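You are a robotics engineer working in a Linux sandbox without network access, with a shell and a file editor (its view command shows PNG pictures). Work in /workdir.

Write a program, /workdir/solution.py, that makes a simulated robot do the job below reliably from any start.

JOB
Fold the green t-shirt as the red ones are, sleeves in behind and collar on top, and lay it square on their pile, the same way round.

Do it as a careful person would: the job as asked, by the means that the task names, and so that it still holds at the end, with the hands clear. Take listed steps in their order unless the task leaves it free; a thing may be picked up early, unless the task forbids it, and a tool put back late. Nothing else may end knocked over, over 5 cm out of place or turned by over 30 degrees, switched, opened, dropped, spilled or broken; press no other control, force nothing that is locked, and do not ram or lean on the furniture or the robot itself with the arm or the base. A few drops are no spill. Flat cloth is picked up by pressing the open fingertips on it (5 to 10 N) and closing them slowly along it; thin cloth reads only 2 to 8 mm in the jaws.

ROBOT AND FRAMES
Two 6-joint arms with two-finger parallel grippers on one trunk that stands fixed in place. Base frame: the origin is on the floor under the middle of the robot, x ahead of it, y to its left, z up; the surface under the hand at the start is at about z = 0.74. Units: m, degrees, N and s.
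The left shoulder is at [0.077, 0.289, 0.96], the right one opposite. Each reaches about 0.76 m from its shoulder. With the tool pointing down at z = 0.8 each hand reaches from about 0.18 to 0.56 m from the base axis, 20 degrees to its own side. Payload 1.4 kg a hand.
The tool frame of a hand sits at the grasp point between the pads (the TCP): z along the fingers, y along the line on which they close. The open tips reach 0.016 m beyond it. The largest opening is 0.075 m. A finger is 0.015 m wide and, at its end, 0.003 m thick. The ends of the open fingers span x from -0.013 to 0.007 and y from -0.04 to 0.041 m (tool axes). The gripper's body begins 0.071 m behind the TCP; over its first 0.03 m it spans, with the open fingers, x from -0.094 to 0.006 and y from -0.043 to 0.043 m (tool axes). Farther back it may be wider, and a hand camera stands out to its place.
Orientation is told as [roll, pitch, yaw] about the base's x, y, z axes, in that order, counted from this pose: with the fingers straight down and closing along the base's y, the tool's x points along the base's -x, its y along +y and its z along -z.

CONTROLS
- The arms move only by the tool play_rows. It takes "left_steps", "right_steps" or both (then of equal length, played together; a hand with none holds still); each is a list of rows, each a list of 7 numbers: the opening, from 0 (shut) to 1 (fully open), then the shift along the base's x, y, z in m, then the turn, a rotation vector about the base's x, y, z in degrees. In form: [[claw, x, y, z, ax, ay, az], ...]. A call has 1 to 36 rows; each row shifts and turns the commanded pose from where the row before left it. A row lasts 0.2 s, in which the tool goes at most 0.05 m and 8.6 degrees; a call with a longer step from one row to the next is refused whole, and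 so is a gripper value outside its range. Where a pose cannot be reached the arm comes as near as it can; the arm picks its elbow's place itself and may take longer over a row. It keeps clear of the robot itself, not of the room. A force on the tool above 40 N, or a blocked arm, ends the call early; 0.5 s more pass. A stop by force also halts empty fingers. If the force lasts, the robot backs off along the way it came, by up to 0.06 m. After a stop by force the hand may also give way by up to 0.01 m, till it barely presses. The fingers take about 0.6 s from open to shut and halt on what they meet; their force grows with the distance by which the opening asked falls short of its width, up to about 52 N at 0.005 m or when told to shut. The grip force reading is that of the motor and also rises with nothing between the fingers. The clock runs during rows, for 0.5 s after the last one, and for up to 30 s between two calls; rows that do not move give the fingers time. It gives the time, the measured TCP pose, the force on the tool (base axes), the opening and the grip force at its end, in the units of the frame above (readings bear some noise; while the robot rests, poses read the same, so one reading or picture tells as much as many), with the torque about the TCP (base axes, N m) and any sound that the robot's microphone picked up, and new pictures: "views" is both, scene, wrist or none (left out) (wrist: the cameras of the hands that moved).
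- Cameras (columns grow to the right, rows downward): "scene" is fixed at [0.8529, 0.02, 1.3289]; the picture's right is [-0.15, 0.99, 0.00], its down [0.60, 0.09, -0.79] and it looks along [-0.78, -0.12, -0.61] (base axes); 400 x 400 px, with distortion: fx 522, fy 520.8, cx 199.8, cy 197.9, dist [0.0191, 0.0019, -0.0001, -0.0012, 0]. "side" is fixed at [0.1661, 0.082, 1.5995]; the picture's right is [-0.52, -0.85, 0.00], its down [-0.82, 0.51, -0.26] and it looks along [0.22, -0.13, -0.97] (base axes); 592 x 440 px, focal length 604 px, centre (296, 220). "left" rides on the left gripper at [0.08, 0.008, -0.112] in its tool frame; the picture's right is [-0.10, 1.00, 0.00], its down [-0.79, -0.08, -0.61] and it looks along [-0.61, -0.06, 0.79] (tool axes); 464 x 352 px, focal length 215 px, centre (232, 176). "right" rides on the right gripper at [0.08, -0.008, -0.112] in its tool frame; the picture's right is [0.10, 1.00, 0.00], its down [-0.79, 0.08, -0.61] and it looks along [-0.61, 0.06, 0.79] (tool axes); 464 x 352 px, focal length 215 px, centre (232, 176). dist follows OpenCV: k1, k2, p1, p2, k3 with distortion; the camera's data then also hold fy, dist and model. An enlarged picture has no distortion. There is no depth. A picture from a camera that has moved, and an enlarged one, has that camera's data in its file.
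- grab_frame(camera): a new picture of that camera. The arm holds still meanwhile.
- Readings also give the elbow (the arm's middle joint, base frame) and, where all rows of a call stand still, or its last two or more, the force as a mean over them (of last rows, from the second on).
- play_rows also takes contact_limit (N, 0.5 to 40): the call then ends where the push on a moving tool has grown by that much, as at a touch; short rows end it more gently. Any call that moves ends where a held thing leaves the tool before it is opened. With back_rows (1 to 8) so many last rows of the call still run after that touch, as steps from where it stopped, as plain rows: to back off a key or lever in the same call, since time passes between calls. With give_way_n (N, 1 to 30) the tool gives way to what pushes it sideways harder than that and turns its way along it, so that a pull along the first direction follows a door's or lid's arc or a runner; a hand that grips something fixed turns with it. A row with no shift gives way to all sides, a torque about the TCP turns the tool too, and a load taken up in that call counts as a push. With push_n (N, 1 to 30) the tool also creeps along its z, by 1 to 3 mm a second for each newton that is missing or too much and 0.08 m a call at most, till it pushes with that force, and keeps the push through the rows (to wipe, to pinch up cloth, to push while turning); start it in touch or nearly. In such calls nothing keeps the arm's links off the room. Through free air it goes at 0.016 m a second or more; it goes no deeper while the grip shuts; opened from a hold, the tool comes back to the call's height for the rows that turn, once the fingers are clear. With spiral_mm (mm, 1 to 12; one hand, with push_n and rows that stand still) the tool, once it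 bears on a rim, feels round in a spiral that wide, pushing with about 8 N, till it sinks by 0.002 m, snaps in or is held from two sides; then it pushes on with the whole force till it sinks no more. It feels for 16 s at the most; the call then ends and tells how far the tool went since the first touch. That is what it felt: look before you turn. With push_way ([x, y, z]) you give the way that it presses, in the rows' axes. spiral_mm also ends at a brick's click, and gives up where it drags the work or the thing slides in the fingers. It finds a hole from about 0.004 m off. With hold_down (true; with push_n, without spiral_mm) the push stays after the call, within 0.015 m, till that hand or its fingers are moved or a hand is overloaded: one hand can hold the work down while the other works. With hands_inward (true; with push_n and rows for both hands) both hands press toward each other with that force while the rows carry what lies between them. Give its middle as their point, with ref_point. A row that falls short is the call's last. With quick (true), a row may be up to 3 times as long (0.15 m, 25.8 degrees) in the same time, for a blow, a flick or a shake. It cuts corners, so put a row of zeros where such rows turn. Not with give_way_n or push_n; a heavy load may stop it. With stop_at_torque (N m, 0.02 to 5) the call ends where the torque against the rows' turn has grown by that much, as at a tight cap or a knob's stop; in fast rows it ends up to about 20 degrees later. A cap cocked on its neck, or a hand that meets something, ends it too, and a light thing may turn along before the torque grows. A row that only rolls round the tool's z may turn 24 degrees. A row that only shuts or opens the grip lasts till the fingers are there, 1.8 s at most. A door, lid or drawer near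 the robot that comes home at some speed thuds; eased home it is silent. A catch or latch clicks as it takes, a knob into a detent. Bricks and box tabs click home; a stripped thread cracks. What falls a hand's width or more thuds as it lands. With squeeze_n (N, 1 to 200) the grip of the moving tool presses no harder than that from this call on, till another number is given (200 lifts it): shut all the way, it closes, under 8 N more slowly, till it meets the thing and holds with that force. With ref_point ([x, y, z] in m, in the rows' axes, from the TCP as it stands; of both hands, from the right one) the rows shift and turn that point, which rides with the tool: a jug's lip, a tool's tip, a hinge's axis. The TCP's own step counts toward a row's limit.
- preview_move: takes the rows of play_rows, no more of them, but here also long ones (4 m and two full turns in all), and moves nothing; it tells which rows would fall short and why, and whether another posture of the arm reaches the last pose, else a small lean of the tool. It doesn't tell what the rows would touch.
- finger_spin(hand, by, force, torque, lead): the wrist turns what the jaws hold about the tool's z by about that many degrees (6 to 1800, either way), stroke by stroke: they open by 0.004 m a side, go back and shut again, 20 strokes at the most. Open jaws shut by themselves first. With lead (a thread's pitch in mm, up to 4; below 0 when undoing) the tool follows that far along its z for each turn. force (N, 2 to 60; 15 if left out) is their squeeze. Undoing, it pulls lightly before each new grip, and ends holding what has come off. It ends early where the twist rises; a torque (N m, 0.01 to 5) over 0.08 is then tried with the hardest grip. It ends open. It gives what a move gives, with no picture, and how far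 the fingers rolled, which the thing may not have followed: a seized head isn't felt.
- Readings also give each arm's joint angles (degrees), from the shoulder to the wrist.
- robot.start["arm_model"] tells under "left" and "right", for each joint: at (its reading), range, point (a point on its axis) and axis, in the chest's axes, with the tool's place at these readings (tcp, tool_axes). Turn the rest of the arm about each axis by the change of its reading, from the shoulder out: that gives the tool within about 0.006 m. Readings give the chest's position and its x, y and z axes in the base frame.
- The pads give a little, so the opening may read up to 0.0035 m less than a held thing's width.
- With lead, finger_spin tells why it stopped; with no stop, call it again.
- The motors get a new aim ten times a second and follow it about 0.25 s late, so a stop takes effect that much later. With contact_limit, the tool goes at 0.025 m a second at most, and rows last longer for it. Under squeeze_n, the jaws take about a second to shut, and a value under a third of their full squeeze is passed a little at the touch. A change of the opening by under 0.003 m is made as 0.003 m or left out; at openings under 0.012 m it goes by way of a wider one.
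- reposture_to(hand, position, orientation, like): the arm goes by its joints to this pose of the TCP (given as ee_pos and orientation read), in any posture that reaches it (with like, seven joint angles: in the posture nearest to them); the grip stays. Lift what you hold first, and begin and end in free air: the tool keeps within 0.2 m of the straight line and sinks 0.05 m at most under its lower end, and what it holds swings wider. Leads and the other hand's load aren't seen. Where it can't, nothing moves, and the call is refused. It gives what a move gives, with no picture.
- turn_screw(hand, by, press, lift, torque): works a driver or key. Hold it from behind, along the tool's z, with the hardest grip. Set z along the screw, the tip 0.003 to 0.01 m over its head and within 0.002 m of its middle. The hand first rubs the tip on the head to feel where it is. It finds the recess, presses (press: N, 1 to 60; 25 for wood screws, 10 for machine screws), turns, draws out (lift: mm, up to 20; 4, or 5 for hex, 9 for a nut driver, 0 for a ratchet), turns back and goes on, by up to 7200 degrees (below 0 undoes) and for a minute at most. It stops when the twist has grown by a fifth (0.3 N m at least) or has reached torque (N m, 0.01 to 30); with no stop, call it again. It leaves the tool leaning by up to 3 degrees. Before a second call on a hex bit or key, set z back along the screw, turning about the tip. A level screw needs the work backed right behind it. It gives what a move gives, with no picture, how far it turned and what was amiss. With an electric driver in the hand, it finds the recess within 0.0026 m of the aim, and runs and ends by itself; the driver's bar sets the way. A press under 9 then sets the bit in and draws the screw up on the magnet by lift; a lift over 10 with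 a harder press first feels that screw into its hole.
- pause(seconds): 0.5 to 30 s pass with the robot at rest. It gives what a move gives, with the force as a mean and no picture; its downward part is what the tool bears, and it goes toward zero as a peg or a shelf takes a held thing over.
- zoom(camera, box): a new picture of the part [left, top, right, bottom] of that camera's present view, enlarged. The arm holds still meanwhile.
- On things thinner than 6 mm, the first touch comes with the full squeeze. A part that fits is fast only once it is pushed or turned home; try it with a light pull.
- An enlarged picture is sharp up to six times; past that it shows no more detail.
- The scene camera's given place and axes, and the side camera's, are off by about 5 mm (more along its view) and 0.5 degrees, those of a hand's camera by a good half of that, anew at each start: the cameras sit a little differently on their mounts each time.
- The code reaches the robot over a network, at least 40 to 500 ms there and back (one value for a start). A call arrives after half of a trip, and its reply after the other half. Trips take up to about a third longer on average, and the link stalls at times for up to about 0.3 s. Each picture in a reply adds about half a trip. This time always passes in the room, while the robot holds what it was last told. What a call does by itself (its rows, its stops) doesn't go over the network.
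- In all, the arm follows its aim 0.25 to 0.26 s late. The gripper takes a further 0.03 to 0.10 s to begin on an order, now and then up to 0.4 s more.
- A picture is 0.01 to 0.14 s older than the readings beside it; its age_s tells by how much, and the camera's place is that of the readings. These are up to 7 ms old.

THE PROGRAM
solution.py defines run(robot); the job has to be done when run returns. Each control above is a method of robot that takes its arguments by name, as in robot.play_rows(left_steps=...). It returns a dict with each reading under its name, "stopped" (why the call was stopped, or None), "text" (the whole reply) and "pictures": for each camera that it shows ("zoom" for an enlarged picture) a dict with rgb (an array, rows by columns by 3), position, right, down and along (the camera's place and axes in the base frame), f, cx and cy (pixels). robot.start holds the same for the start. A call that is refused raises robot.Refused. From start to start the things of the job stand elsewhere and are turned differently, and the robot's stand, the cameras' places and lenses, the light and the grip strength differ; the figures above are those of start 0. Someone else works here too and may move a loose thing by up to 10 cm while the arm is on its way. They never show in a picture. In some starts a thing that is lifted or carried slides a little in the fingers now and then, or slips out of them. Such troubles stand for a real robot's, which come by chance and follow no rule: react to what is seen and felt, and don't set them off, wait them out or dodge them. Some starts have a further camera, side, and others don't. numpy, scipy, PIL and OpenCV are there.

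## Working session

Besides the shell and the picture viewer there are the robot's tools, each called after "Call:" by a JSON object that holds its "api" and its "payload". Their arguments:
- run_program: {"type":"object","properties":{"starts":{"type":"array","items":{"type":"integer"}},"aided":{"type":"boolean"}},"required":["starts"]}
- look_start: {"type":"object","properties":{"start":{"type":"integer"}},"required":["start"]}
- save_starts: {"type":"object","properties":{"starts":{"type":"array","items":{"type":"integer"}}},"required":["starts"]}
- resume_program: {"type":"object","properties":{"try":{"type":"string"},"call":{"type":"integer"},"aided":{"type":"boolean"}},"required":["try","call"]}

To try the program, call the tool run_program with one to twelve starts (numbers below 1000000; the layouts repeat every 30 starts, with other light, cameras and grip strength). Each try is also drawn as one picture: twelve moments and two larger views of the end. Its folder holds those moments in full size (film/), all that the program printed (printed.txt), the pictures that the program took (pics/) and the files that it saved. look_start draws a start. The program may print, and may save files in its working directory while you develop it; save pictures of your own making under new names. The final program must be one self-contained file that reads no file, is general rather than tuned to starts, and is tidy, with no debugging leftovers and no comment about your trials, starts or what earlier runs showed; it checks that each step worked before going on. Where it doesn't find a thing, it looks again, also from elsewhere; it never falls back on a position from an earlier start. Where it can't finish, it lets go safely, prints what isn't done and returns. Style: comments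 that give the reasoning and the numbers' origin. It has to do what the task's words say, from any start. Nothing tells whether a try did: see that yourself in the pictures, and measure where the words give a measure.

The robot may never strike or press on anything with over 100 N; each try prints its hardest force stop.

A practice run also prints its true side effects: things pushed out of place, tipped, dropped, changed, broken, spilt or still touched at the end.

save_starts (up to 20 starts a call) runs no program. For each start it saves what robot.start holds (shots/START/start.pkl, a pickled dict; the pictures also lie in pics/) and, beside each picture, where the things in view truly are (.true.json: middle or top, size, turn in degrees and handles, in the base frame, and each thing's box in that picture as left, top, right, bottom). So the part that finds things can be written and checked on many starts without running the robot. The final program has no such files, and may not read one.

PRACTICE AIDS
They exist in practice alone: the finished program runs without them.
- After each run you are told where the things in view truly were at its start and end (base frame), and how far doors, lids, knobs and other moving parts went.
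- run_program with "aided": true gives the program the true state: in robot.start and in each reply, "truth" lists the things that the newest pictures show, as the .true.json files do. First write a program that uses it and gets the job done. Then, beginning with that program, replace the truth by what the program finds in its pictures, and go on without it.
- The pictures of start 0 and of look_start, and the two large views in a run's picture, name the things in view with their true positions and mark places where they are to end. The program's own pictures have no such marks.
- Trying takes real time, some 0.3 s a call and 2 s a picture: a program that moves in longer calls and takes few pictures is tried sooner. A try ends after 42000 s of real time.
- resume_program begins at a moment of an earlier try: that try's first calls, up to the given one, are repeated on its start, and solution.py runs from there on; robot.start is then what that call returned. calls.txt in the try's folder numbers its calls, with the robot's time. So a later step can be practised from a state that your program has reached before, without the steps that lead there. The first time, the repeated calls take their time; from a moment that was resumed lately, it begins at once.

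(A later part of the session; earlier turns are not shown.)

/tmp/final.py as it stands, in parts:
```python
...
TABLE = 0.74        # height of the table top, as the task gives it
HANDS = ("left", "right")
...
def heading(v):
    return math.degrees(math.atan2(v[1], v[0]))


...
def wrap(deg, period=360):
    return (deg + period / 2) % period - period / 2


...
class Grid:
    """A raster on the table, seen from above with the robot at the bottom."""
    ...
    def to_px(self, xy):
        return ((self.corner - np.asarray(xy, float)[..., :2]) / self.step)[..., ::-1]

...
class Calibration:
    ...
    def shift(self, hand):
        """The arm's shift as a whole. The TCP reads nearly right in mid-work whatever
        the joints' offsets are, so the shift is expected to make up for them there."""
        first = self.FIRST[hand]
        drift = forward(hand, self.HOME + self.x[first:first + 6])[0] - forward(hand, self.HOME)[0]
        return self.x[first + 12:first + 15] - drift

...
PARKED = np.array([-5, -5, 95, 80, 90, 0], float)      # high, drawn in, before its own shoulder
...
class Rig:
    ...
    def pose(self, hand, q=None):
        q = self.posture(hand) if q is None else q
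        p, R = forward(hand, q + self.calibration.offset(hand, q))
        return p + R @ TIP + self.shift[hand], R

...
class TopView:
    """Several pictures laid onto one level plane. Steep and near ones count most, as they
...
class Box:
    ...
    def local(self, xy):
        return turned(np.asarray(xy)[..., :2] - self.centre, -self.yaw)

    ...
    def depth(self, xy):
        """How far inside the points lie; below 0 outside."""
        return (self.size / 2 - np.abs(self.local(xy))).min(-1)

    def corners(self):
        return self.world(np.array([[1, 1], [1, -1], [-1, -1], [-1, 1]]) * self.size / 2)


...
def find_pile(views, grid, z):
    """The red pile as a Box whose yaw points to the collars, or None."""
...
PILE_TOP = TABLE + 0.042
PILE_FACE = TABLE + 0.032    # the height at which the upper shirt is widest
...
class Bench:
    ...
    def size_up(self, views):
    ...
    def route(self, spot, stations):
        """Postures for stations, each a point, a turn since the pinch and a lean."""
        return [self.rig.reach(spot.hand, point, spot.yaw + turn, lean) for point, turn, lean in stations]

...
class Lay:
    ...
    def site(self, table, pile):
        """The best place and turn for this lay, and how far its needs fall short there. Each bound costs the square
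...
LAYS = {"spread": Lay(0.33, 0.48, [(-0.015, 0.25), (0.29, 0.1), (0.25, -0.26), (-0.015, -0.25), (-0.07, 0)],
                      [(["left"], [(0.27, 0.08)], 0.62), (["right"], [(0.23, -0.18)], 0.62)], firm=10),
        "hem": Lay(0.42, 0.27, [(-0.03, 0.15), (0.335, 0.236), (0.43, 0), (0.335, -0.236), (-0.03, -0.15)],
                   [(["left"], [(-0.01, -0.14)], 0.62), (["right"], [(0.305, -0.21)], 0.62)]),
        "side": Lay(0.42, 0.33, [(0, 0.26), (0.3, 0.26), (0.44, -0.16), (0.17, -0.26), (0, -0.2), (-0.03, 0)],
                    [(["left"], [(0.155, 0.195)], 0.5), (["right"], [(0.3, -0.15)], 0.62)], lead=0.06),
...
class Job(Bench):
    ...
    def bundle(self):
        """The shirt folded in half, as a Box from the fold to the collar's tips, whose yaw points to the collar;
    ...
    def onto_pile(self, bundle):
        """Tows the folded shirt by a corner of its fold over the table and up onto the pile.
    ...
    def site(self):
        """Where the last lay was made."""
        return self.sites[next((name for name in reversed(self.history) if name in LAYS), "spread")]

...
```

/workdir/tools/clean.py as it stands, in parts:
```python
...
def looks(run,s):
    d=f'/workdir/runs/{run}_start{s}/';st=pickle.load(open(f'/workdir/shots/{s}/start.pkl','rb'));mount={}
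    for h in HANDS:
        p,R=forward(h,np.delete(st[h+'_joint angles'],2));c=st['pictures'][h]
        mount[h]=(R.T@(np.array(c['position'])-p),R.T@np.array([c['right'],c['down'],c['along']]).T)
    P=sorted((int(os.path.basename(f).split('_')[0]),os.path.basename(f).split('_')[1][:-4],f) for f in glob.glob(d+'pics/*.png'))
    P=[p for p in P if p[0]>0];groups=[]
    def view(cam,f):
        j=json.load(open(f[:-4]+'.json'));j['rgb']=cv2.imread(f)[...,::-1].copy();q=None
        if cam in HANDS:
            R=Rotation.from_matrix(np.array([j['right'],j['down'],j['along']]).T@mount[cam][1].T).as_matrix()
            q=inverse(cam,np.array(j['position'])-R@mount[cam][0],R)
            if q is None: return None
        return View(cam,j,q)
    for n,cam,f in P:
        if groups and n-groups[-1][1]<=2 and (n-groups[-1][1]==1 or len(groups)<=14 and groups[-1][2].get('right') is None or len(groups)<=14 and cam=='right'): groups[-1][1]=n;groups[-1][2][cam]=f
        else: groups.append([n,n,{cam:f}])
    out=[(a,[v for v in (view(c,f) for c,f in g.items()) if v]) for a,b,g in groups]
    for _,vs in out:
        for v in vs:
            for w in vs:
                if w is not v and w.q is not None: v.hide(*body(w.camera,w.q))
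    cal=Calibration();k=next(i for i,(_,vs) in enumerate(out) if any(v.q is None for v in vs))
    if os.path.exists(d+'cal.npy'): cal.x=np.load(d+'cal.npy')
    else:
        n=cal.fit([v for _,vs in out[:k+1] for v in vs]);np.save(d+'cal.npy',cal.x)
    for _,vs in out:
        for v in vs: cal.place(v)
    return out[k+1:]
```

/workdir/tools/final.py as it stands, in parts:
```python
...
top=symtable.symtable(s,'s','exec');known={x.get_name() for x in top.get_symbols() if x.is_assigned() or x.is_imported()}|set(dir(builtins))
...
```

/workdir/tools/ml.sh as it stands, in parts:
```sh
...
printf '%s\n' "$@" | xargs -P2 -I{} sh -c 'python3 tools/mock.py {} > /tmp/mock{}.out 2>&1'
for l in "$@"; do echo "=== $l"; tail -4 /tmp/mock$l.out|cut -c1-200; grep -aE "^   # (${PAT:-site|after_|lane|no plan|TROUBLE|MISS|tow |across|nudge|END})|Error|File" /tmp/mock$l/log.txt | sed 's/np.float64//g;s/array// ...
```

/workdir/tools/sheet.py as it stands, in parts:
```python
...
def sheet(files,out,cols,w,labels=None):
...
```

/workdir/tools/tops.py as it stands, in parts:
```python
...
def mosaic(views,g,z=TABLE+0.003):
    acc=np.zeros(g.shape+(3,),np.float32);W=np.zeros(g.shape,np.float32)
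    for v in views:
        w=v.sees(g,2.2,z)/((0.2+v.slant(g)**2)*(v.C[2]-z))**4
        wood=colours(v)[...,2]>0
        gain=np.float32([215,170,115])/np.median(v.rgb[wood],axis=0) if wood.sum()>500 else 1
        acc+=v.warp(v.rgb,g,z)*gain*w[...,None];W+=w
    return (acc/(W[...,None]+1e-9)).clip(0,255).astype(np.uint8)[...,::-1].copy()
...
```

View /workdir/v/a.png

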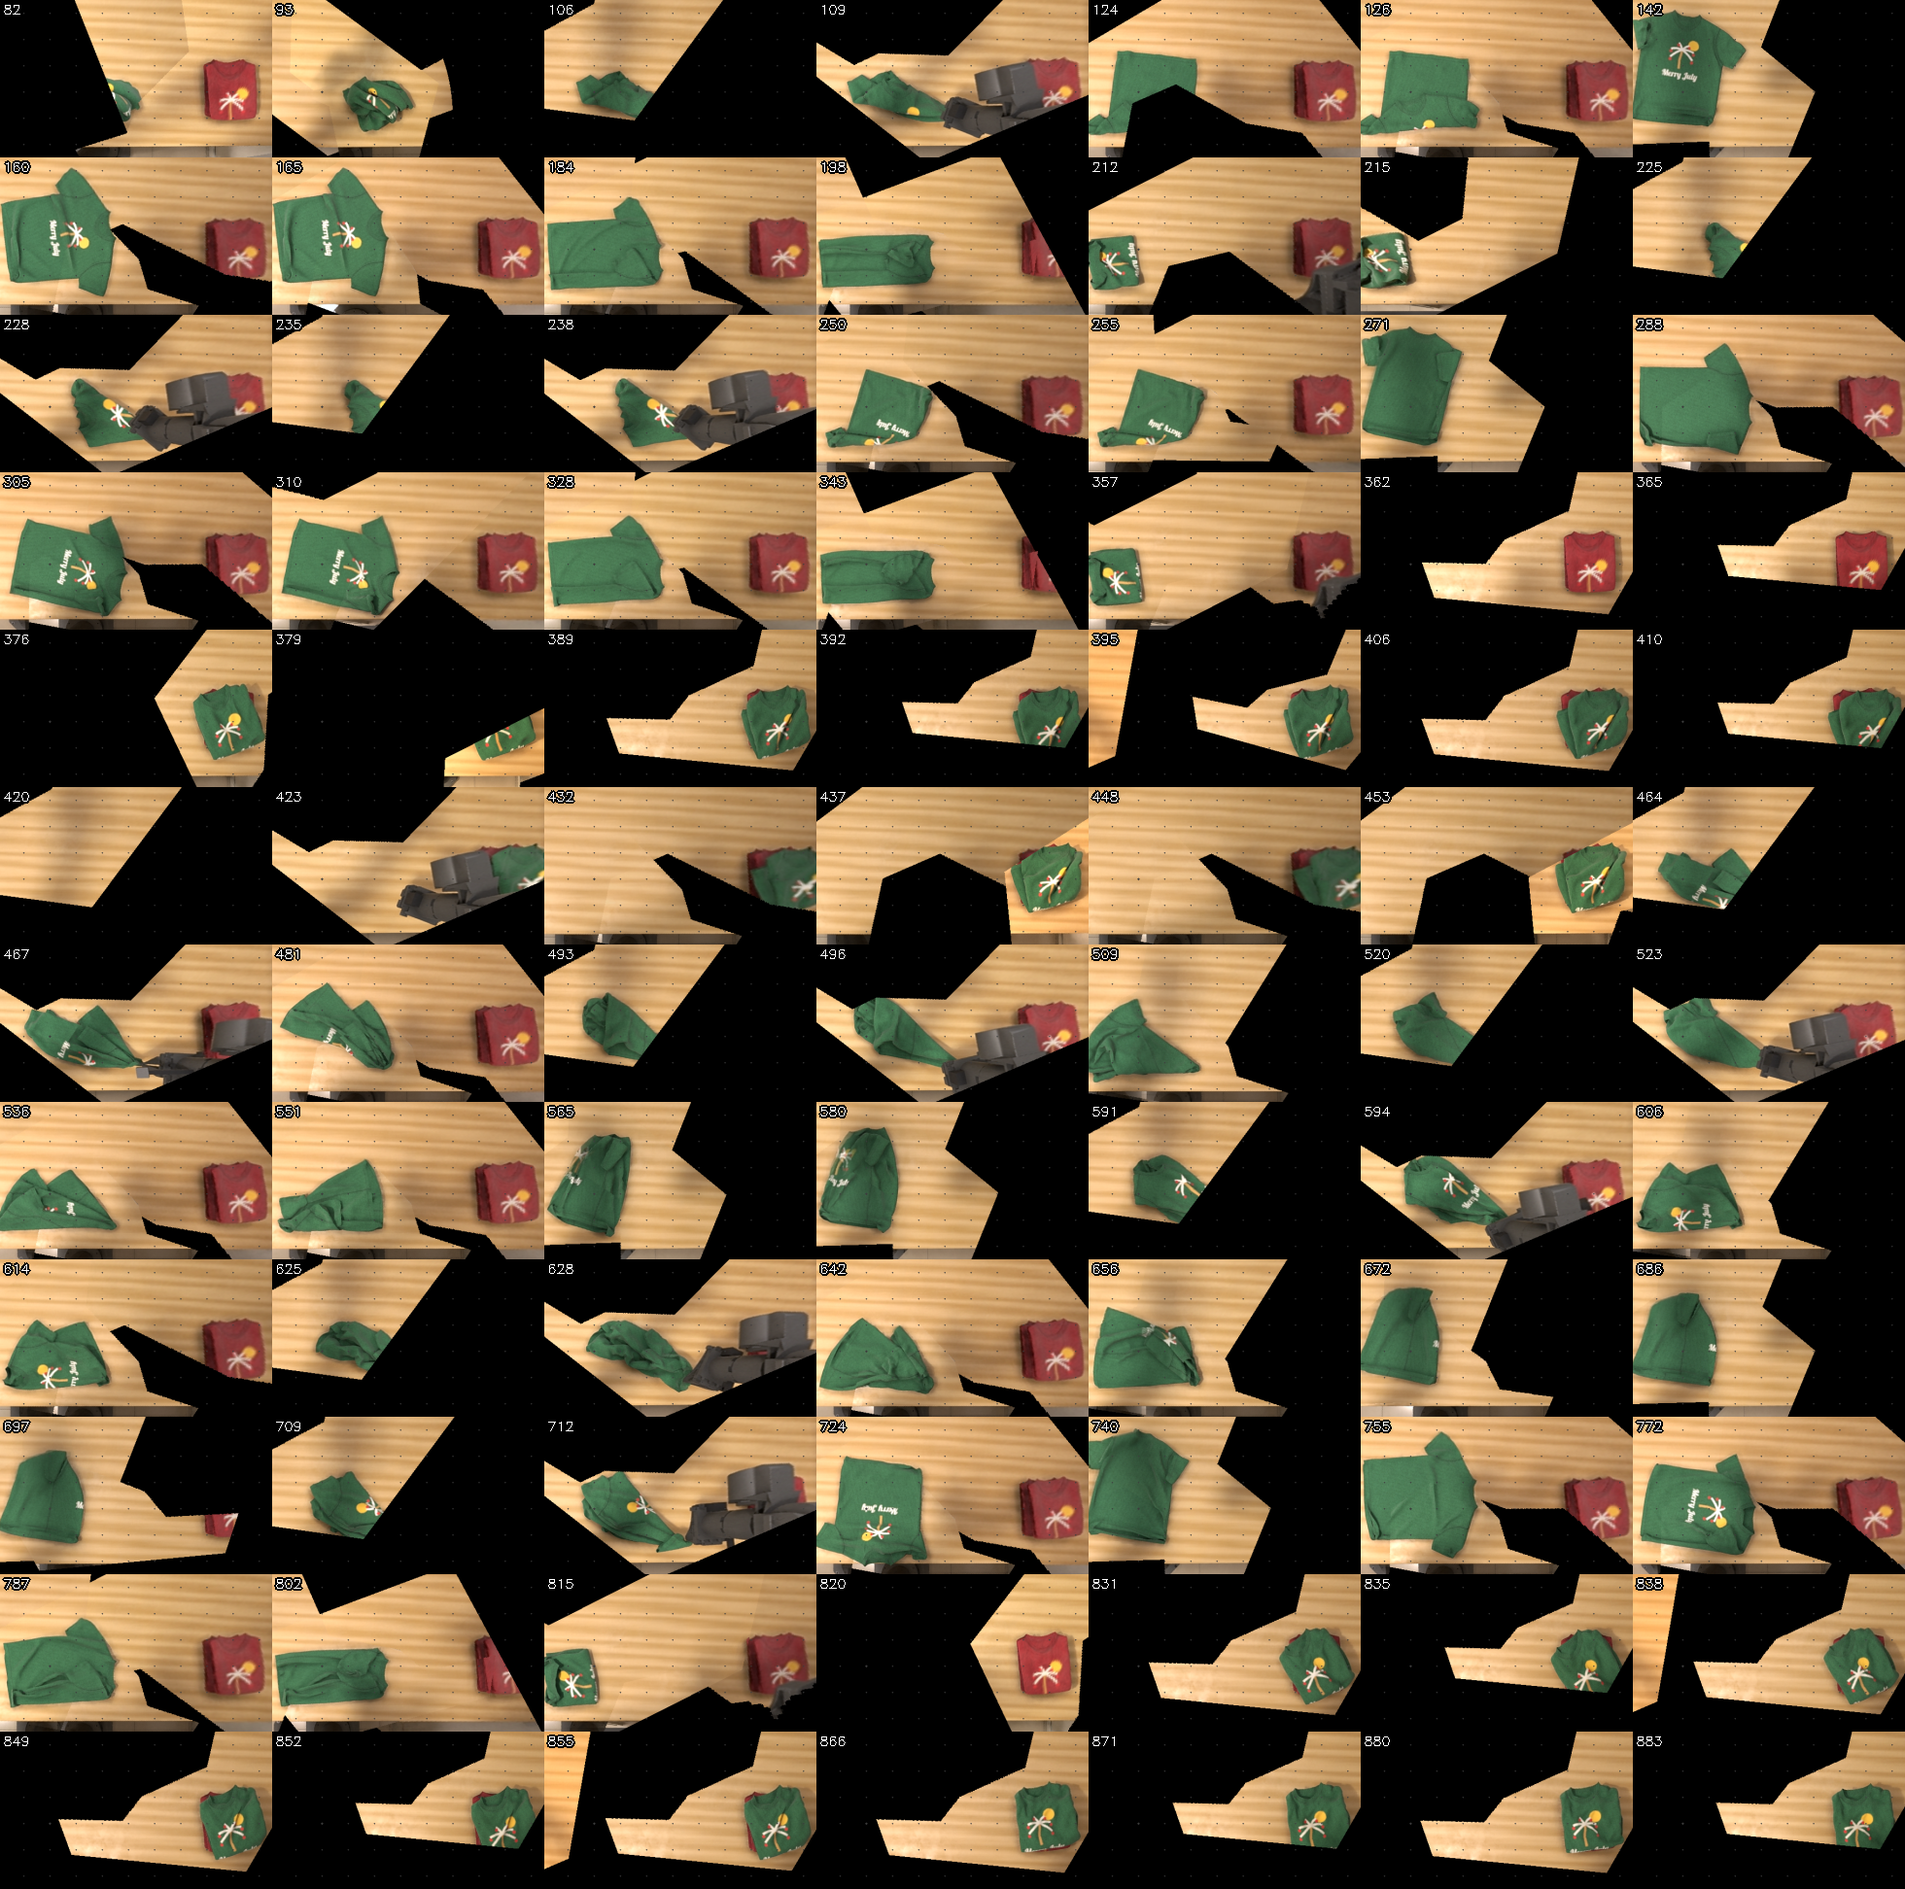

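```bash
cd /workdir; cat > tools/cz.py <<'E'
# usage: cz.py RUN cols width start:number[:z] ... : zoomed calibrated top views about the green shirt
exec(open('/workdir/tools/clean.py').read())
ims=[];names=[];K={}
for a in sys.argv[4:]:
    s,n,*z=a.split(':');z=float(z[0]) if z else .75
    if s not in K: K[s]=dict(looks(sys.argv[1],s))
    vs=K[s][min(K[s],key=lambda k:abs(k-int(n)))];t=TopView(vs,Grid((.5,-.2),(.45,.7),.004),z)
    c=(t.outline.max(0)+t.outline.min(0))/2 if t.area>.005 else find_pile(vs,Grid((.5,-.2),(.45,.7),.004),z).centre
    h=float(os.environ.get('HALF',.19));g=Grid(c,h,h/240);im=mosaic(vs,g,z);im=np.clip((im/255.)**0.75*270,0,255).astype(np.uint8)
    for x in np.arange(0,1,0.1):
        for y in np.arange(-1,1,0.1): cv2.circle(im,tuple(np.round(g.to_px([x,y])).astype(int).tolist()),2,(60,60,60),-1)
    ims.append(im);names.append(f'{s}:{n} {c.round(2)}')
sheet(ims,'/workdir/v/a.png',int(sys.argv[2]),int(sys.argv[3]),names)
E
HALF=.23 python3 tools/cz.py 033 4 480 328:198 328:212:.755 328:215:.755 328:343 328:357:.755 328:376:.795 328:389:.795 328:406:.795 328:802 328:815:.755 328:831:.795 328:849:.795
```

```text
(no output)
```

View /workdir/v/a.png

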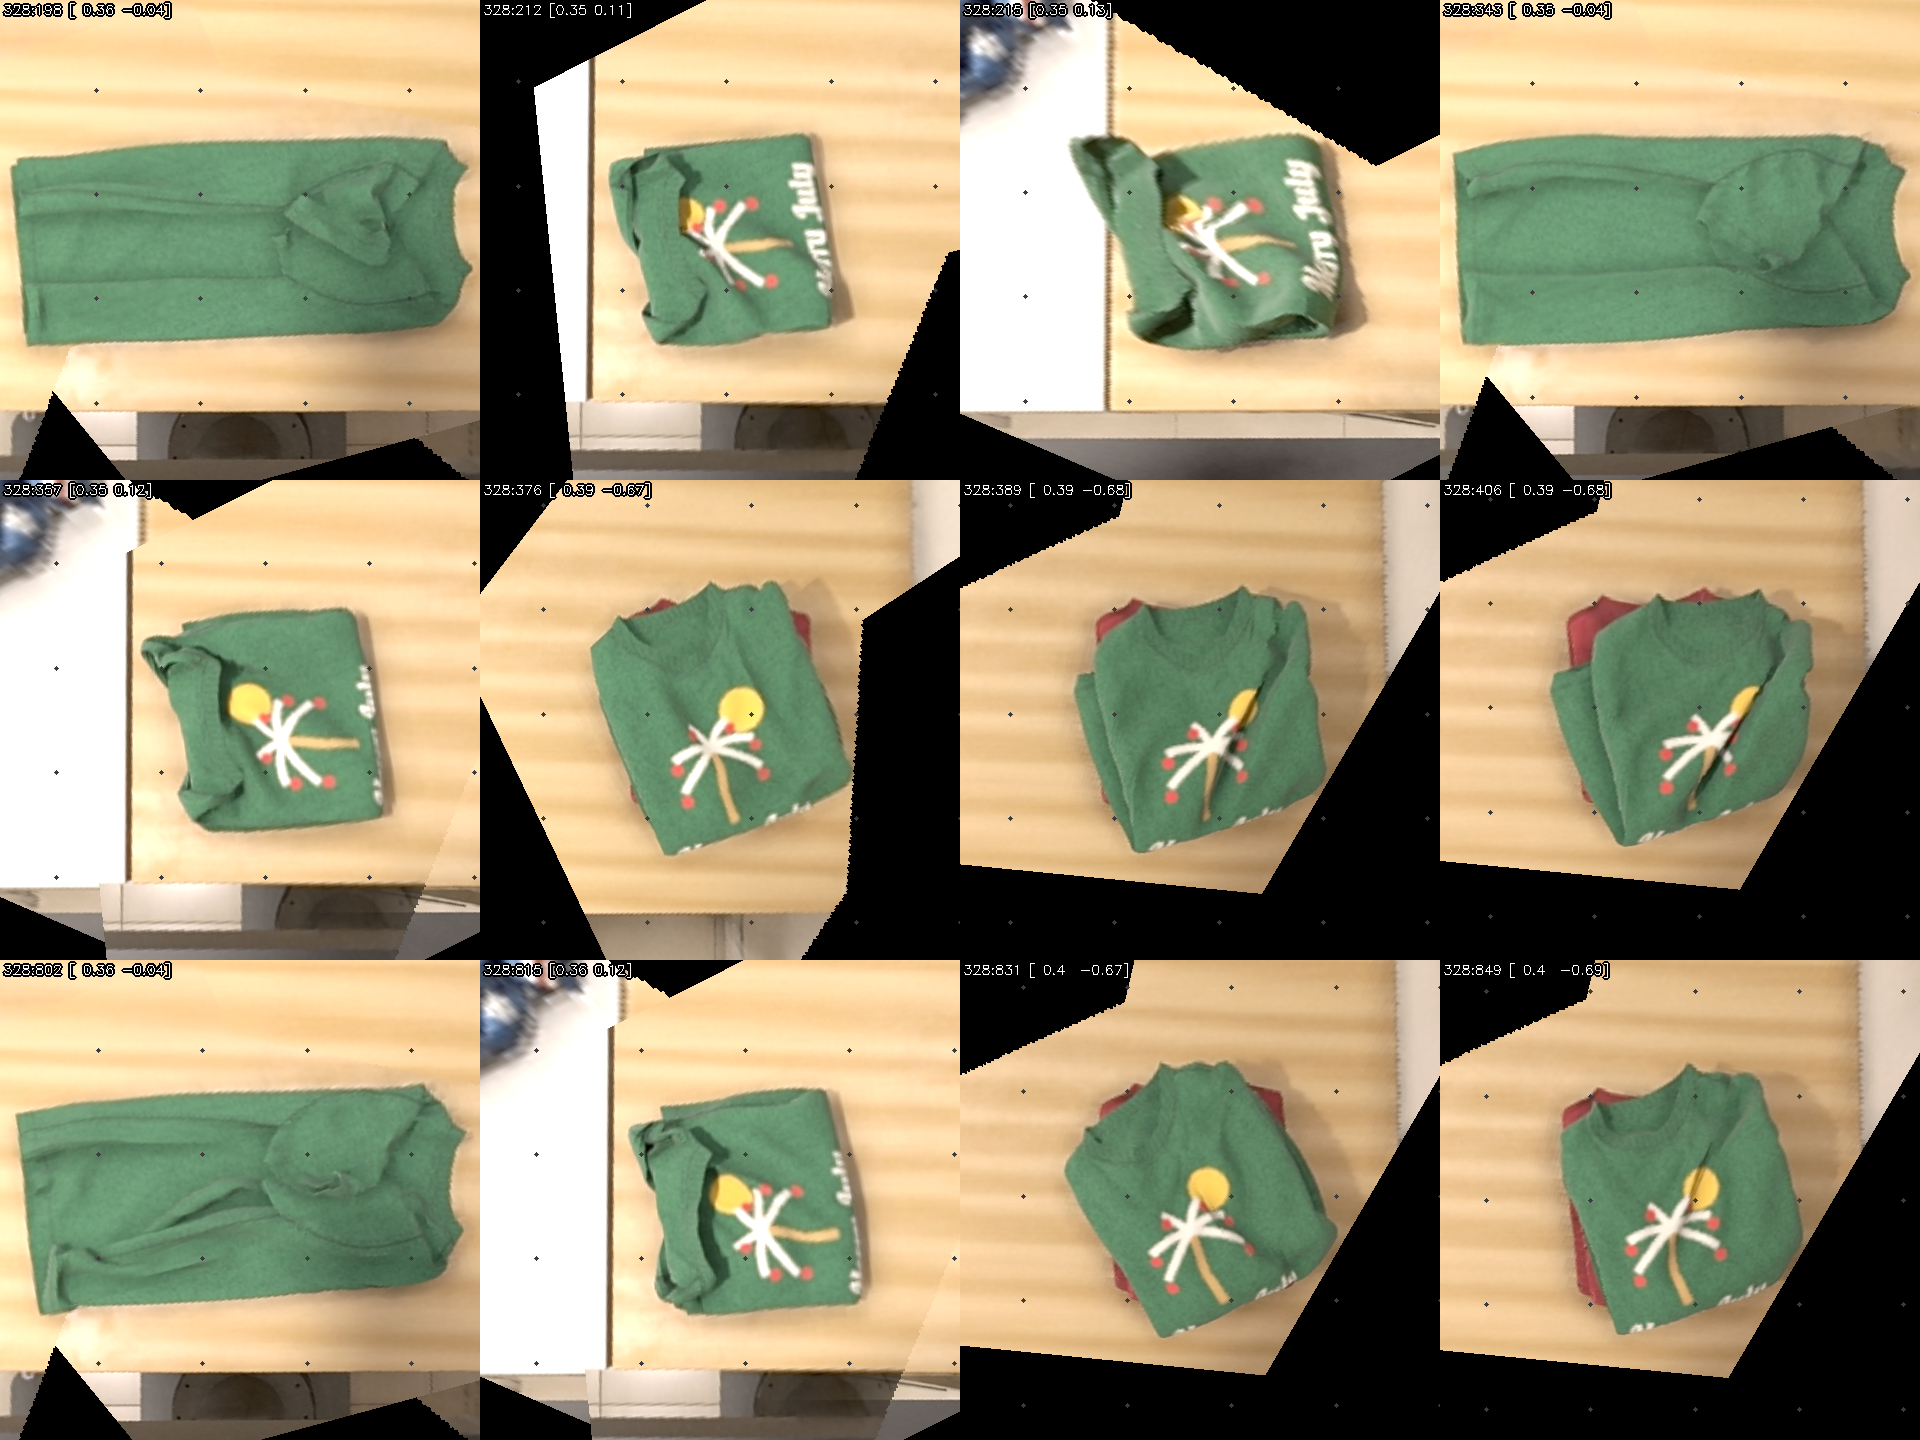

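```bash
cd /workdir; cat tools/replay.py | head -50; python3 - <<'E'
s=open('/workdir/tools/clean.py').read()
s=s.replace("    return out[k+1:]\n","    looks.cal,looks.start,looks.round=cal,st,[v for _,vs in out[:k+2] for v in vs if v.q is not None]\n    return out[k+1:]\n")
s+='''class Stub:
    def __init__(s,st): s.start=st
def job_for(run,s):
    L=looks(run,s);J=Job(Stub(looks.start));r=J.rig;r.calibration=looks.cal;r.shift={h:looks.cal.shift(h) for h in HANDS}
    r.aim={h:PARKED for h in HANDS};J.size_up(looks.round);J.bare_pile=J.pile
    c=J.table.corners();lo,hi=np.maximum(c.min(0)-.1,(-.1,-.95)),np.minimum(c.max(0)+.1,(.95,.8));J.grid=Grid((lo+hi)/2,(hi-lo)/2,.003)
    J.sites={n:l.site(J.table,J.pile)[0] for n,l in LAYS.items()};J.outlooks=None
    return J,L
'''
open('/workdir/tools/clean.py','w').write(s)
E
cat > /tmp/t50.py <<'E'
exec(open('/workdir/tools/clean.py').read())
class Stop(Exception): pass
ims=[];names=[]
for s in sys.argv[2:]:
    J,L=job_for(sys.argv[1],s);print('==',s,'table',J.table.centre,J.table.yaw,J.table.size,'walls',[(p.round(2),n.round(1)) for p,n in J.rig.walls])
    half=None
    for n,vs in L:
        if max(v.C[2] for v in vs)<1.0: continue
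        J.history=['over','half'];J.top=TopView(vs,J.grid,TABLE+.015)
        if .028<J.top.area<.05 and J.pile.depth(J.top.rim.mean(0))<-.1 and len(vs)==2:
            b=J.bundle()
            if b: half=(n,b,J.top);continue
        if half and vs[0].camera=='right' and len(vs)==1:
            t=TopView(vs,Grid(J.pile.centre,.28,.002),PILE_TOP+.013)
            if t.area<.002:
                p=find_pile(vs,Grid(J.pile.centre,.28,.002),PILE_FACE)
                if p and p.size[0]>.21: J.pile=p
            elif t.area>.025:
                J.top=half[2];b=half[1];out={}
                def trace(tag,*a,**k):
                    if tag=='tow': out['tow']=a
                def pinch(sp): out['sp']=sp['right']
                def carry(sp,st,v): out['st']=st['right'];out['q']=J.route(sp['right'],st['right']);raise Stop
                J.pinch,J.carry=pinch,carry
                try: J.onto_pile(b)
                except Stop: pass
                J.top=t;J.history=['pile'];e=J.bundle()
                P=np.array([x[0] for x in out['st']]);hy=[]
                for q in out['q']:
                    R=J.rig.pose('right',q)[1];hy.append(wrap(heading(R[:2,1])-90,360))
                print(n,'half',b.centre,round(b.yaw),b.size,'tow',out['tow'],'spot',round(out['sp'].yaw),out['sp'].tilt,'turn',round(out['st'][-1][1]),'hand turn',round(wrap(hy[-1]-hy[0])),'last heading',round(heading(P[-1]-P[-3])),'| land',e and (J.pile.local(e.centre),round(wrap(e.yaw-J.pile.yaw),1),e.size))
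                g=Grid(b.centre,.15,.0008);ims.append(mosaic(half[2].views,g,TABLE+.015));names.append(f'{s}:{half[0]}');half=None
sheet(ims,'/workdir/v/a.png',5,380,names)
E
python3 /tmp/t50.py 033 321 322 323 324 325 326 327 328 329 330 331 2>&1 | sed 's/np.float64//g;s/array//g'
```

```text
# offline: which step does the present source choose at each recorded look?  usage: replay.py run_folder...
exec(open('/workdir/tools/why.py').read())
import inspect
LOG=[]
def trace(tag,*a,**d): LOG.append((tag,)+a)
def snap(*a): pass
for folder in sys.argv[1:]:
    J=explain(job(folder),quiet=True);hist=[];print('==',folder)
    for f in sorted(glob.glob(folder+'/tr_*_after_*.pkl')):
        name=f.split('after_')[1][:-4];hist.append(name)
        if name in FOLDED_AFTER or name=='strip': continue
        J.history=list(hist);J.misses=J.fetches=0;load_top(J,f);J.survey=lambda:J.top;LOG.clear()
        def halt(spots):
            raise Stop(([x.function for x in inspect.stack() if x.function in ('fetch','trail','lay_by_side','lay_by_hem','lay_by_sleeves','turn_over','fold_far_side','<lambda>')],{h:s.xy.round(2).tolist() for h,s in spots.items()}))
        J.pinch=halt
        try: r=J.advance(True)
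        except Stop as e: r=e.args[0]
        except Trouble as e: r=repr(e)
        print(' ',os.path.basename(f)[3:-4],[l[1:] for l in LOG if l[0]=='lie'][:1],r,[l[1:] for l in LOG if l[0]=='drag'],'noplan',sum(l[0]=='no plan' for l in LOG),flush=True)
numpy/_core/fromnumeric.py:3860: RuntimeWarning: Mean of empty slice.
  return _methods._mean(a, axis=axis, dtype=dtype,
numpy/_core/_methods.py:144: RuntimeWarning: invalid value encountered in divide
  ret = ret.dtype.type(ret / rcount)
== 321 table [ 0.592 -0.072] 0.0 [0.792 1.12 ] walls [(([ 0.59, -0.63]), ([0., 1.])), (([ 0.99, -0.07]), ([-1.,  0.]))]
233 half [0.347 0.184] 92 [0.229 0.189] tow ([9, 9, 10, 12, 13, 15], 9, 35, (0.6)) spot 2 12.0 turn -94 hand turn -93 last heading -147 | land (([ 0.011, -0.007]), (0.7), ([0.227, 0.189]))
== 322 table [ 0.54  -0.128] 0.0 [0.8  1.12] walls [(([ 0.54, -0.69]), ([0., 1.])), (([ 0.94, -0.13]), ([-1.,  0.]))]
237 half [0.345 0.135] 98 [0.229 0.194] tow ([1, 2, 3, 4, 6, 10], 1, 27, (0.54)) spot 8 10 turn -98 hand turn -97 last heading -144 | land (([ 0.004, -0.01 ]), (-4.9), ([0.217, 0.197]))
== 323 table [ 0.592 -0.38 ] 0.0 [0.792 1.112] walls [(([ 0.59, -0.94]), ([0., 1.])), (([ 0.99, -0.38]), ([-1.,  0.]))]
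229 half [0.339 0.057] 87 [0.229 0.196] tow ([-3, -2, 1, 3, 6, 9], -3, 23, (0.63)) spot -3 0 turn -85 hand turn -83 last heading -141 | land (([ 0.011, -0.016]), (-3.5), ([0.214, 0.189]))
== 324 table [ 0.596 -0.08 ] 0.0 [0.8  1.12] walls [(([ 0.6 , -0.64]), ([0., 1.])), (([ 1.  , -0.08]), ([-1.,  0.]))]
239 half [0.341 0.18 ] 97 [0.229 0.185] tow ([7, 9, 10, 11, 12, 14], 7, 33, (0.6)) spot 7 16.0 turn -99 hand turn -99 last heading -148 | land (([ 0.005, -0.015]), (-5.4), ([0.222, 0.192]))
== 325 table [0.692 0.213] 44.0 [0.792 1.104] walls [(([ 1.07, -0.18]), ([-0.7,  0.7])), (([0.98, 0.49]), ([-0.7, -0.7]))]
294 half [0.486 0.205] 65 [0.229 0.192] tow ([160, 152, 144, 136, 129, 119], 119, 49, (0.75)) spot -10 37.0 turn -37 hand turn -17 last heading -90 | land (([-0.011, -0.   ]), (12.2), ([0.222, 0.194]))
== 326 table [ 0.552 -0.184] 0.0 [0.84 1.12] walls [(([ 0.55, -0.74]), ([0., 1.])), (([ 0.97, -0.18]), ([-1.,  0.]))]
289 half [0.343 0.166] 95 [0.229 0.194] tow ([-2, 0, 2, 3, 5, 8], -2, 24, (0.55)) spot 5 9.0 turn -95 hand turn -94 last heading -145 | land (([ 0.016, -0.003]), (1.5), ([0.226, 0.201]))
== 327 table [ 0.628 -0.376] 0.0 [0.784 1.104] walls [(([ 0.63, -0.93]), ([0., 1.])), (([ 1.02, -0.38]), ([-1.,  0.]))]
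259 half [0.351 0.053] 87 [0.229 0.21 ] tow ([-3, -1, 1, 4, 6, 10], -3, 23, (0.66)) spot -3 0 turn -86 hand turn -84 last heading -141 | land (([ 0.002, -0.001]), (1.3), ([0.218, 0.207]))
== 328 table [ 0.588 -0.324] 0.0 [0.8   1.112] walls [(([ 0.59, -0.88]), ([0., 1.])), (([ 0.99, -0.32]), ([-1.,  0.]))]
376 half [0.346 0.115] 98 [0.229 0.203] tow ([-6, -4, -2, 1, 3, 7], -6, 20, (0.61)) spot 8 3.0 turn -97 hand turn -96 last heading -142 | land (([-0.002,  0.008]), (20.6), ([0.231, 0.199]))
831 half [0.356 0.114] 81 [0.229 0.191] tow ([-1, 1, 3, 5, 7, 10], -1, 25, (0.63)) spot -9 0 turn -80 hand turn -79 last heading -144 | land (([-0.   ,  0.011]), (30.9), ([0.233, 0.196]))
== 329 table [ 0.592 -0.088] 0.0 [0.808 1.12 ] walls [(([ 0.59, -0.65]), ([0., 1.])), (([ 1.  , -0.09]), ([-1.,  0.]))]
230 half [0.343 0.173] 95 [0.229 0.191] tow ([7, 8, 9, 11, 11, 13], 7, 33, (0.59)) spot 5 13.0 turn -97 hand turn -97 last heading -147 | land (([ 0.008, -0.015]), (-3.1), ([0.223, 0.191]))
== 330 table [ 0.588 -0.08 ] 0.0 [0.8  1.12] walls [(([ 0.59, -0.64]), ([0., 1.])), (([ 0.99, -0.08]), ([-1.,  0.]))]
227 half [0.346 0.169] 91 [0.229 0.185] tow ([10, 11, 11, 13, 15, 17], 10, 36, (0.6)) spot 1 9.0 turn -93 hand turn -92 last heading -148 | land (([ 0.007, -0.035]), (-8.0), ([0.198, 0.183]))
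== 331 table [ 0.536 -0.132] 0.0 [0.792 1.112] walls [(([ 0.54, -0.69]), ([0., 1.])), (([ 0.93, -0.13]), ([-1.,  0.]))]
228 half [0.347 0.147] 93 [0.229 0.188] tow ([2, 4, 6, 6, 8, 11], 2, 28, (0.55)) spot 3 5.0 turn -94 hand turn -94 last heading -147 | land (([ 0.013, -0.009]), (-3.2), ([0.226, 0.195]))
```

View /workdir/v/a.png

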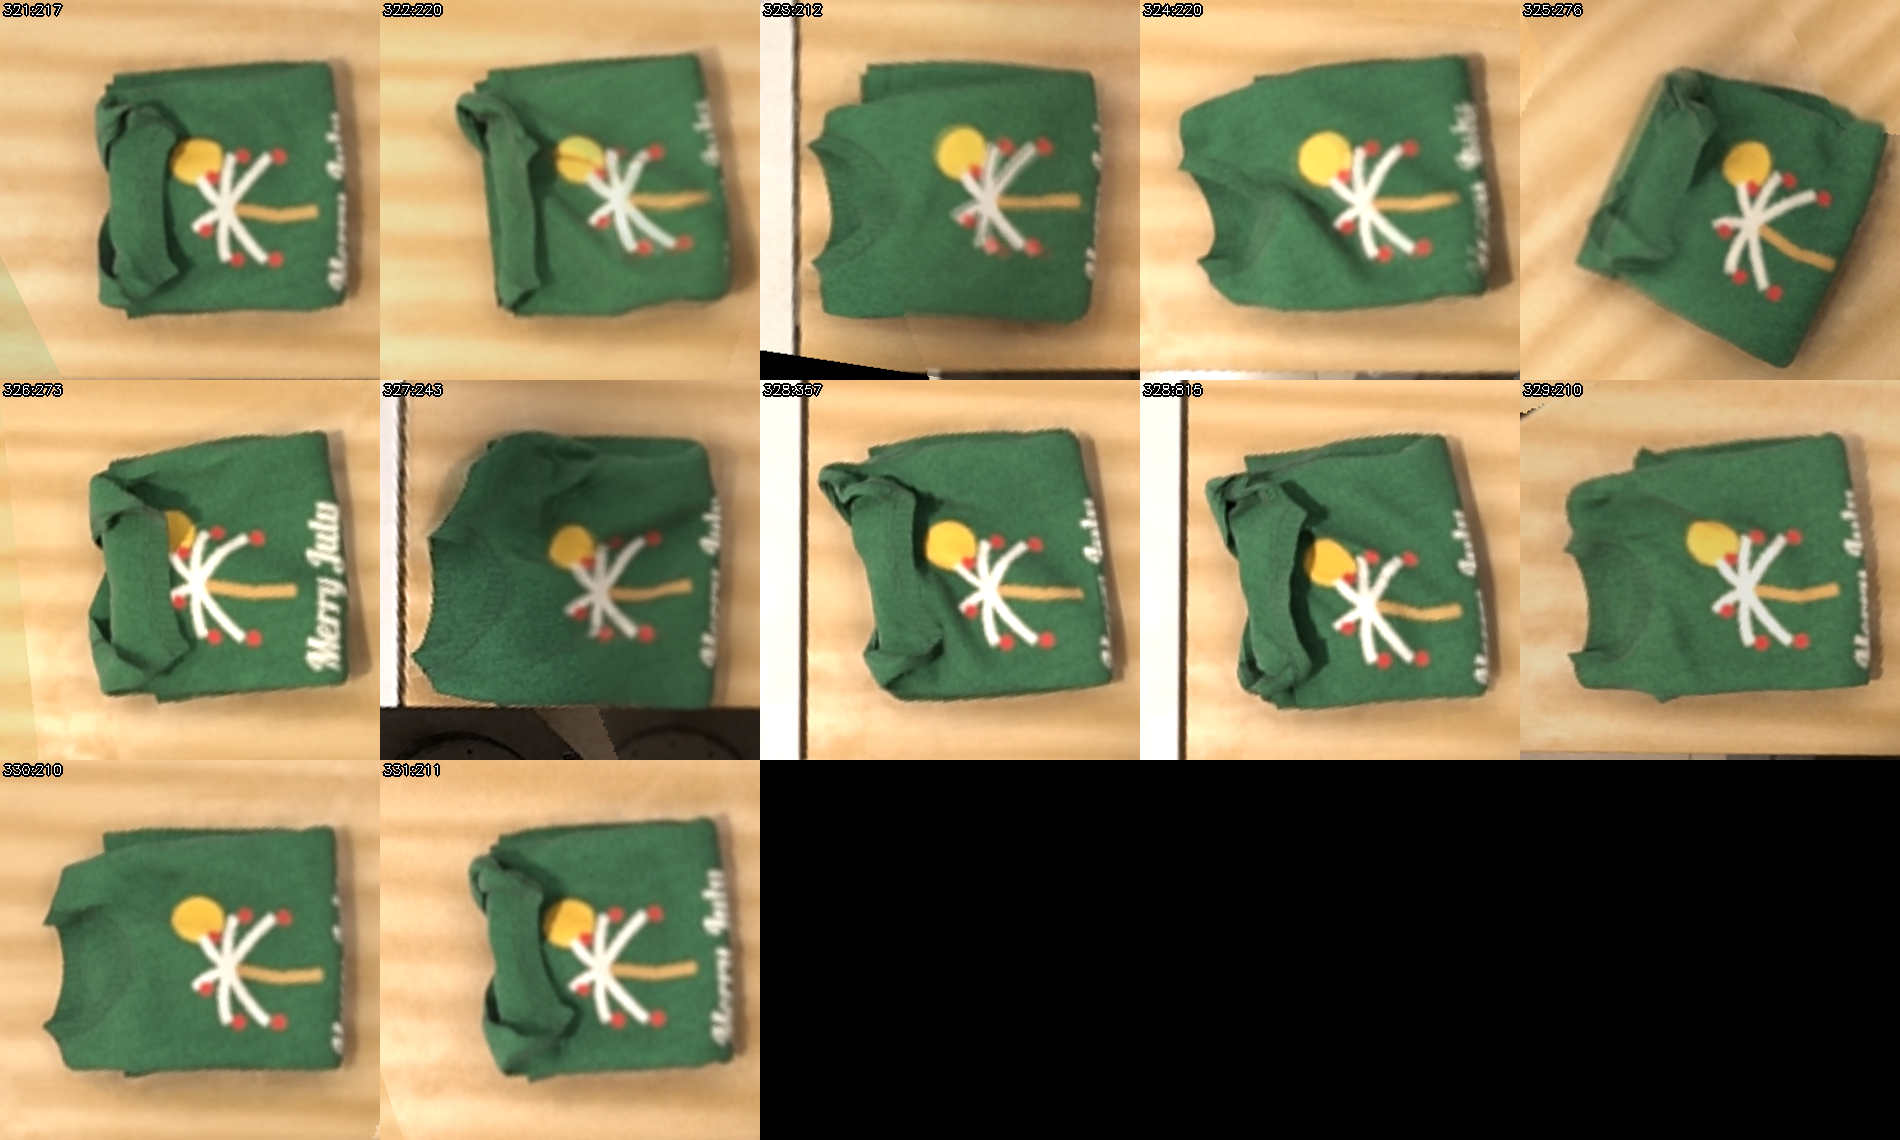

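```bash
cd /workdir; cat > /tmp/t51.py <<'E'
exec(open('/workdir/tools/clean.py').read())
ims=[];names=[]
for s,a,b in (('328',357,376),('328',815,831),('323',212,229),('330',210,227)):
    J,L=job_for('033',s)
    for n,vs in L:
        if a<n<b:
            v=vs[0];p,R=J.rig.pose('right',v.q);print(s,n,v.camera,v.C,'tip',p,'yaw',round(wrap(heading(R[:2,1])-90)),v.q.round())
            if v.C[2]<1.0:
                g=Grid(p[:2],.15,.0007);im=mosaic([v],g,TABLE+.015);cv2.drawMarker(im,tuple(np.round(g.to_px(p[:2])).astype(int).tolist()),(0,255,255),0,20,2);ims.append(im);names.append(f'{s}:{n}')
                ims.append(v.rgb[...,::-1].copy());names.append('')
sheet(ims,'/workdir/v/a.png',4,440,names)
E
python3 /tmp/t51.py; awk '$1>=325 && $1<=345' runs/033_start328/calls.txt | tr '\n' ';'; echo; python3 tools/land.py 024 026 027 028 2>&1 | cut -c1-120
```

```text
328 362 right [ 0.365 -0.557  1.308] tip [ 0.452 -0.56   1.18 ] yaw 71 [-21.  20.  46.  74. 114. -90.]
328 365 right [ 0.442 -0.585  1.237] tip [ 0.527 -0.587  1.109] yaw 71 [-20.  34.  43.  63. 115. -90.]
328 368 right [0.333 0.003 0.955] tip [0.419 0.004 0.827] yaw -5 [38. 55. 55. 66. 92. 44.]
328 820 right [ 0.363 -0.532  1.305] tip [ 0.394 -0.626  1.186] yaw -149 [-60.  21.  43.  76.  65.  90.]
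328 823 right [0.325 0.005 0.951] tip [ 0.41  -0.003  0.823] yaw -11 [38. 51. 63. 62. 91. 49.]
323 217 right [ 0.361 -0.483  1.342] tip [ 0.445 -0.533  1.218] yaw 79 [-11.  20.  49.  73. 134. -91.]
323 220 right [ 0.323 -0.054  0.955] tip [ 0.41  -0.048  0.823] yaw -3 [32. 50. 65. 66. 88. 33.]
330 215 right [ 0.321 -0.362  1.314] tip [ 0.379 -0.311  1.173] yaw 106 [ 20.  -7.  74.  84. 115. -90.]
330 219 right [0.306 0.059 0.943] tip [0.417 0.067 0.827] yaw 1 [46. 66. 32. 74. 98. 41.]
325 353.6 s play_rows;326 353.7 s grab_frame;327 353.9 s grab_frame;328 355.1 s play_rows;329 355.2 s grab_frame;330 355.4 s grab_frame;331 358.4 s play_rows;332 358.5 s grab_frame;333 358.7 s grab_frame;334 362.4 s play_rows;335 370.5 s play_rows;336 373.3 s play_rows;337 375.3 s play_rows;338 376.9 s play_rows;339 377.1 s grab_frame;340 377.2 s grab_frame;341 378.7 s play_rows;342 378.8 s grab_frame;343 379.0 s grab_frame;344 381.8 s play_rows;345 381.9 s grab_frame;
024   90 L0  v0 strip 0.414 0.186 half 0.206 | u -0.011 v +0.012 yaw  +5.9 size 0.212 0.184 fold -0.008 collar -0.025 as
024   96 L6  v0 strip 0.420 0.183 half 0.201 | u +0.004 v +0.012 yaw  -1.0 size 0.209 0.196 fold +0.008 collar -0.012 as
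024   97 L7  v1 strip 0.422 0.181 half 0.209 | u -0.001 v +0.015 yaw  +4.9 size 0.216 0.183 fold -0.001 collar -0.013 as
024  101 L11 v2 strip 0.414 0.181 half 0.200 | u +0.003 v +0.004 yaw  +1.2 size 0.210 0.194 fold +0.007 collar -0.012 as
024  103 L13 v1 strip 0.421 0.186 half 0.210 | u -0.001 v +0.002 yaw  -0.7 size 0.213 0.203 fold +0.001 collar -0.015 as
024  104 L14 v2 strip 0.418 0.182 half 0.213 | u +0.001 v +0.003 yaw  +3.2 size 0.223 0.200 fold -0.002 collar -0.008 as
024  109 L19 v1 strip 0.415 0.180 half 0.208 | u -0.003 v -0.002 yaw  +0.4 size 0.216 0.191 fold -0.003 collar -0.015 as
024  112 L22 v1 strip 0.415 0.190 half 0.209 | u -0.002 v +0.007 yaw  +1.4 size 0.221 0.200 fold -0.004 collar -0.012 as
024  113 L23 v2 strip 0.418 0.183 half 0.208 | u -0.007 v +0.011 yaw  +3.5 size 0.213 0.190 fold -0.005 collar -0.021 as
024  117 L27 v0 strip 0.417 0.183 half 0.216 | u -0.006 v +0.005 yaw  +1.3 size 0.220 0.189 fold -0.008 collar -0.017 as
024  117 L27 v0 strip 0.418 0.193 half 0.216 | u -0.007 v +0.003 yaw  +0.8 size 0.222 0.199 fold -0.010 collar -0.017 as
026  122 L2  v2 strip 0.419 0.172 half 0.212 | u +0.012 v -0.020 yaw  -6.4 size 0.209 0.182 fold +0.016 collar -0.004 as
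026  123 L3  v0 strip 0.419 0.185 half 0.210 | u +0.003 v +0.002 yaw  +1.4 size 0.215 0.189 fold +0.004 collar -0.010 as
026  124 L4  v1 strip 0.420 0.184 half 0.205 | u +0.009 v -0.018 yaw  -9.4 size 0.210 0.189 fold +0.012 collar -0.007 as
026  125 L5  v2 strip 0.416 0.179 half 0.214 | u +0.010 v -0.012 yaw  -5.0 size 0.221 0.186 fold +0.008 collar +0.000 as
026  128 L8  v2 strip 0.421 0.180 half 0.213 | u +0.005 v +0.002 yaw  +3.1 size 0.214 0.192 fold +0.007 collar -0.008 as
026  129 L9  v0 strip 0.407 0.184 half 0.200 | u -0.001 v -0.009 yaw  -6.3 size 0.212 0.190 fold +0.002 collar -0.015 as
026  132 L12 v0 strip 0.386 0.185 half 0.200 | u -0.000 v -0.011 yaw  -8.3 size 0.205 0.187 fold +0.006 collar -0.018 as
026  132 L12 v0 strip 0.416 0.190 half 0.210 | u +0.004 v +0.001 yaw  -0.9 size 0.218 0.199 fold +0.004 collar -0.007 as
026  135 L15 v0 strip 0.422 0.178 half 0.212 | u +0.001 v -0.007 yaw  -0.9 size 0.212 0.183 fold +0.004 collar -0.013 as
026  137 L17 v2 strip 0.410 0.178 half 0.205 | u +0.011 v -0.014 yaw  -1.7 size 0.212 0.186 fold +0.013 collar -0.004 as
026  138 L18 v0 strip 0.424 0.183 half 0.216 | u +0.008 v -0.008 yaw  -1.7 size 0.221 0.190 fold +0.006 collar -0.002 as
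026  141 L21 v0 strip 0.420 0.183 half 0.203 | u +0.000 v -0.002 yaw  +3.9 size 0.211 0.191 fold +0.003 collar -0.015 as
026  149 L29 v2 strip 0.420 0.178 half 0.206 | u +0.002 v -0.018 yaw  -5.1 size 0.211 0.185 fold +0.005 collar -0.013 as
027   60 L0  v0 strip 0.423 0.183 half 0.198 | u -0.006 v +0.006 yaw  +6.7 size 0.204 0.197 fold +0.001 collar -0.025 as
027  152 L2  v2 strip 0.421 0.179 half 0.211 | u +0.006 v -0.019 yaw  -7.6 size 0.213 0.188 fold +0.008 collar -0.008 as
027  159 L9  v0 strip 0.419 0.180 half 0.208 | u +0.004 v +0.000 yaw  +0.2 size 0.216 0.194 fold +0.005 collar -0.008 as
027  106 L16 v1 strip 0.418 0.196 half 0.204 | u -0.010 v +0.000 yaw  +3.2 size 0.213 0.209 fold -0.008 collar -0.024 as
027   76 L16 v1 strip 0.409 0.193 half 0.204 | u -0.015 v +0.007 yaw  +4.5 size 0.209 0.210 fold -0.011 collar -0.031 as
027  147 L27 v0 strip 0.410 0.185 half 0.220 | u -0.001 v -0.008 yaw  -4.0 size 0.220 0.190 fold -0.003 collar -0.011 as
028  150 L0  v0 strip 0.408 0.179 half 0.206 | u +0.002 v -0.002 yaw  +1.5 size 0.215 0.189 fold +0.003 collar -0.011 as
028  151 L1  v1 strip 0.413 0.178 half 0.216 | u +0.004 v -0.007 yaw  -3.2 size 0.222 0.186 fold +0.002 collar -0.005 as
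028  151 L1  v1 strip 0.414 0.185 half 0.213 | u +0.007 v -0.003 yaw  +1.3 size 0.223 0.193 fold +0.004 collar -0.002 as
028  153 L3  v0 strip 0.421 0.181 half 0.206 | u -0.001 v -0.005 yaw  -1.2 size 0.207 0.189 fold +0.004 collar -0.018 as
028  155 L5  v2 strip 0.419 0.179 half 0.210 | u +0.003 v +0.004 yaw  +1.9 size 0.214 0.186 fold +0.005 collar -0.010 as
028  162 L12 v0 strip 0.422 0.179 half 0.201 | u -0.002 v -0.003 yaw  +0.9 size 0.207 0.194 fold +0.003 collar -0.019 as
028  136 L16 v1 strip 0.415 0.185 half 0.211 | u -0.014 v +0.009 yaw  +9.5 size 0.229 0.188 fold -0.020 collar -0.020 as
028  144 L24 v0 strip 0.418 0.181 half 0.211 | u +0.001 v -0.003 yaw  +2.8 size 0.222 0.189 fold -0.002 collar -0.008 as
028  146 L26 v2 strip 0.417 0.184 half 0.207 | u +0.007 v +0.001 yaw  +0.4 size 0.213 0.193 fold +0.009 collar -0.007 as
```

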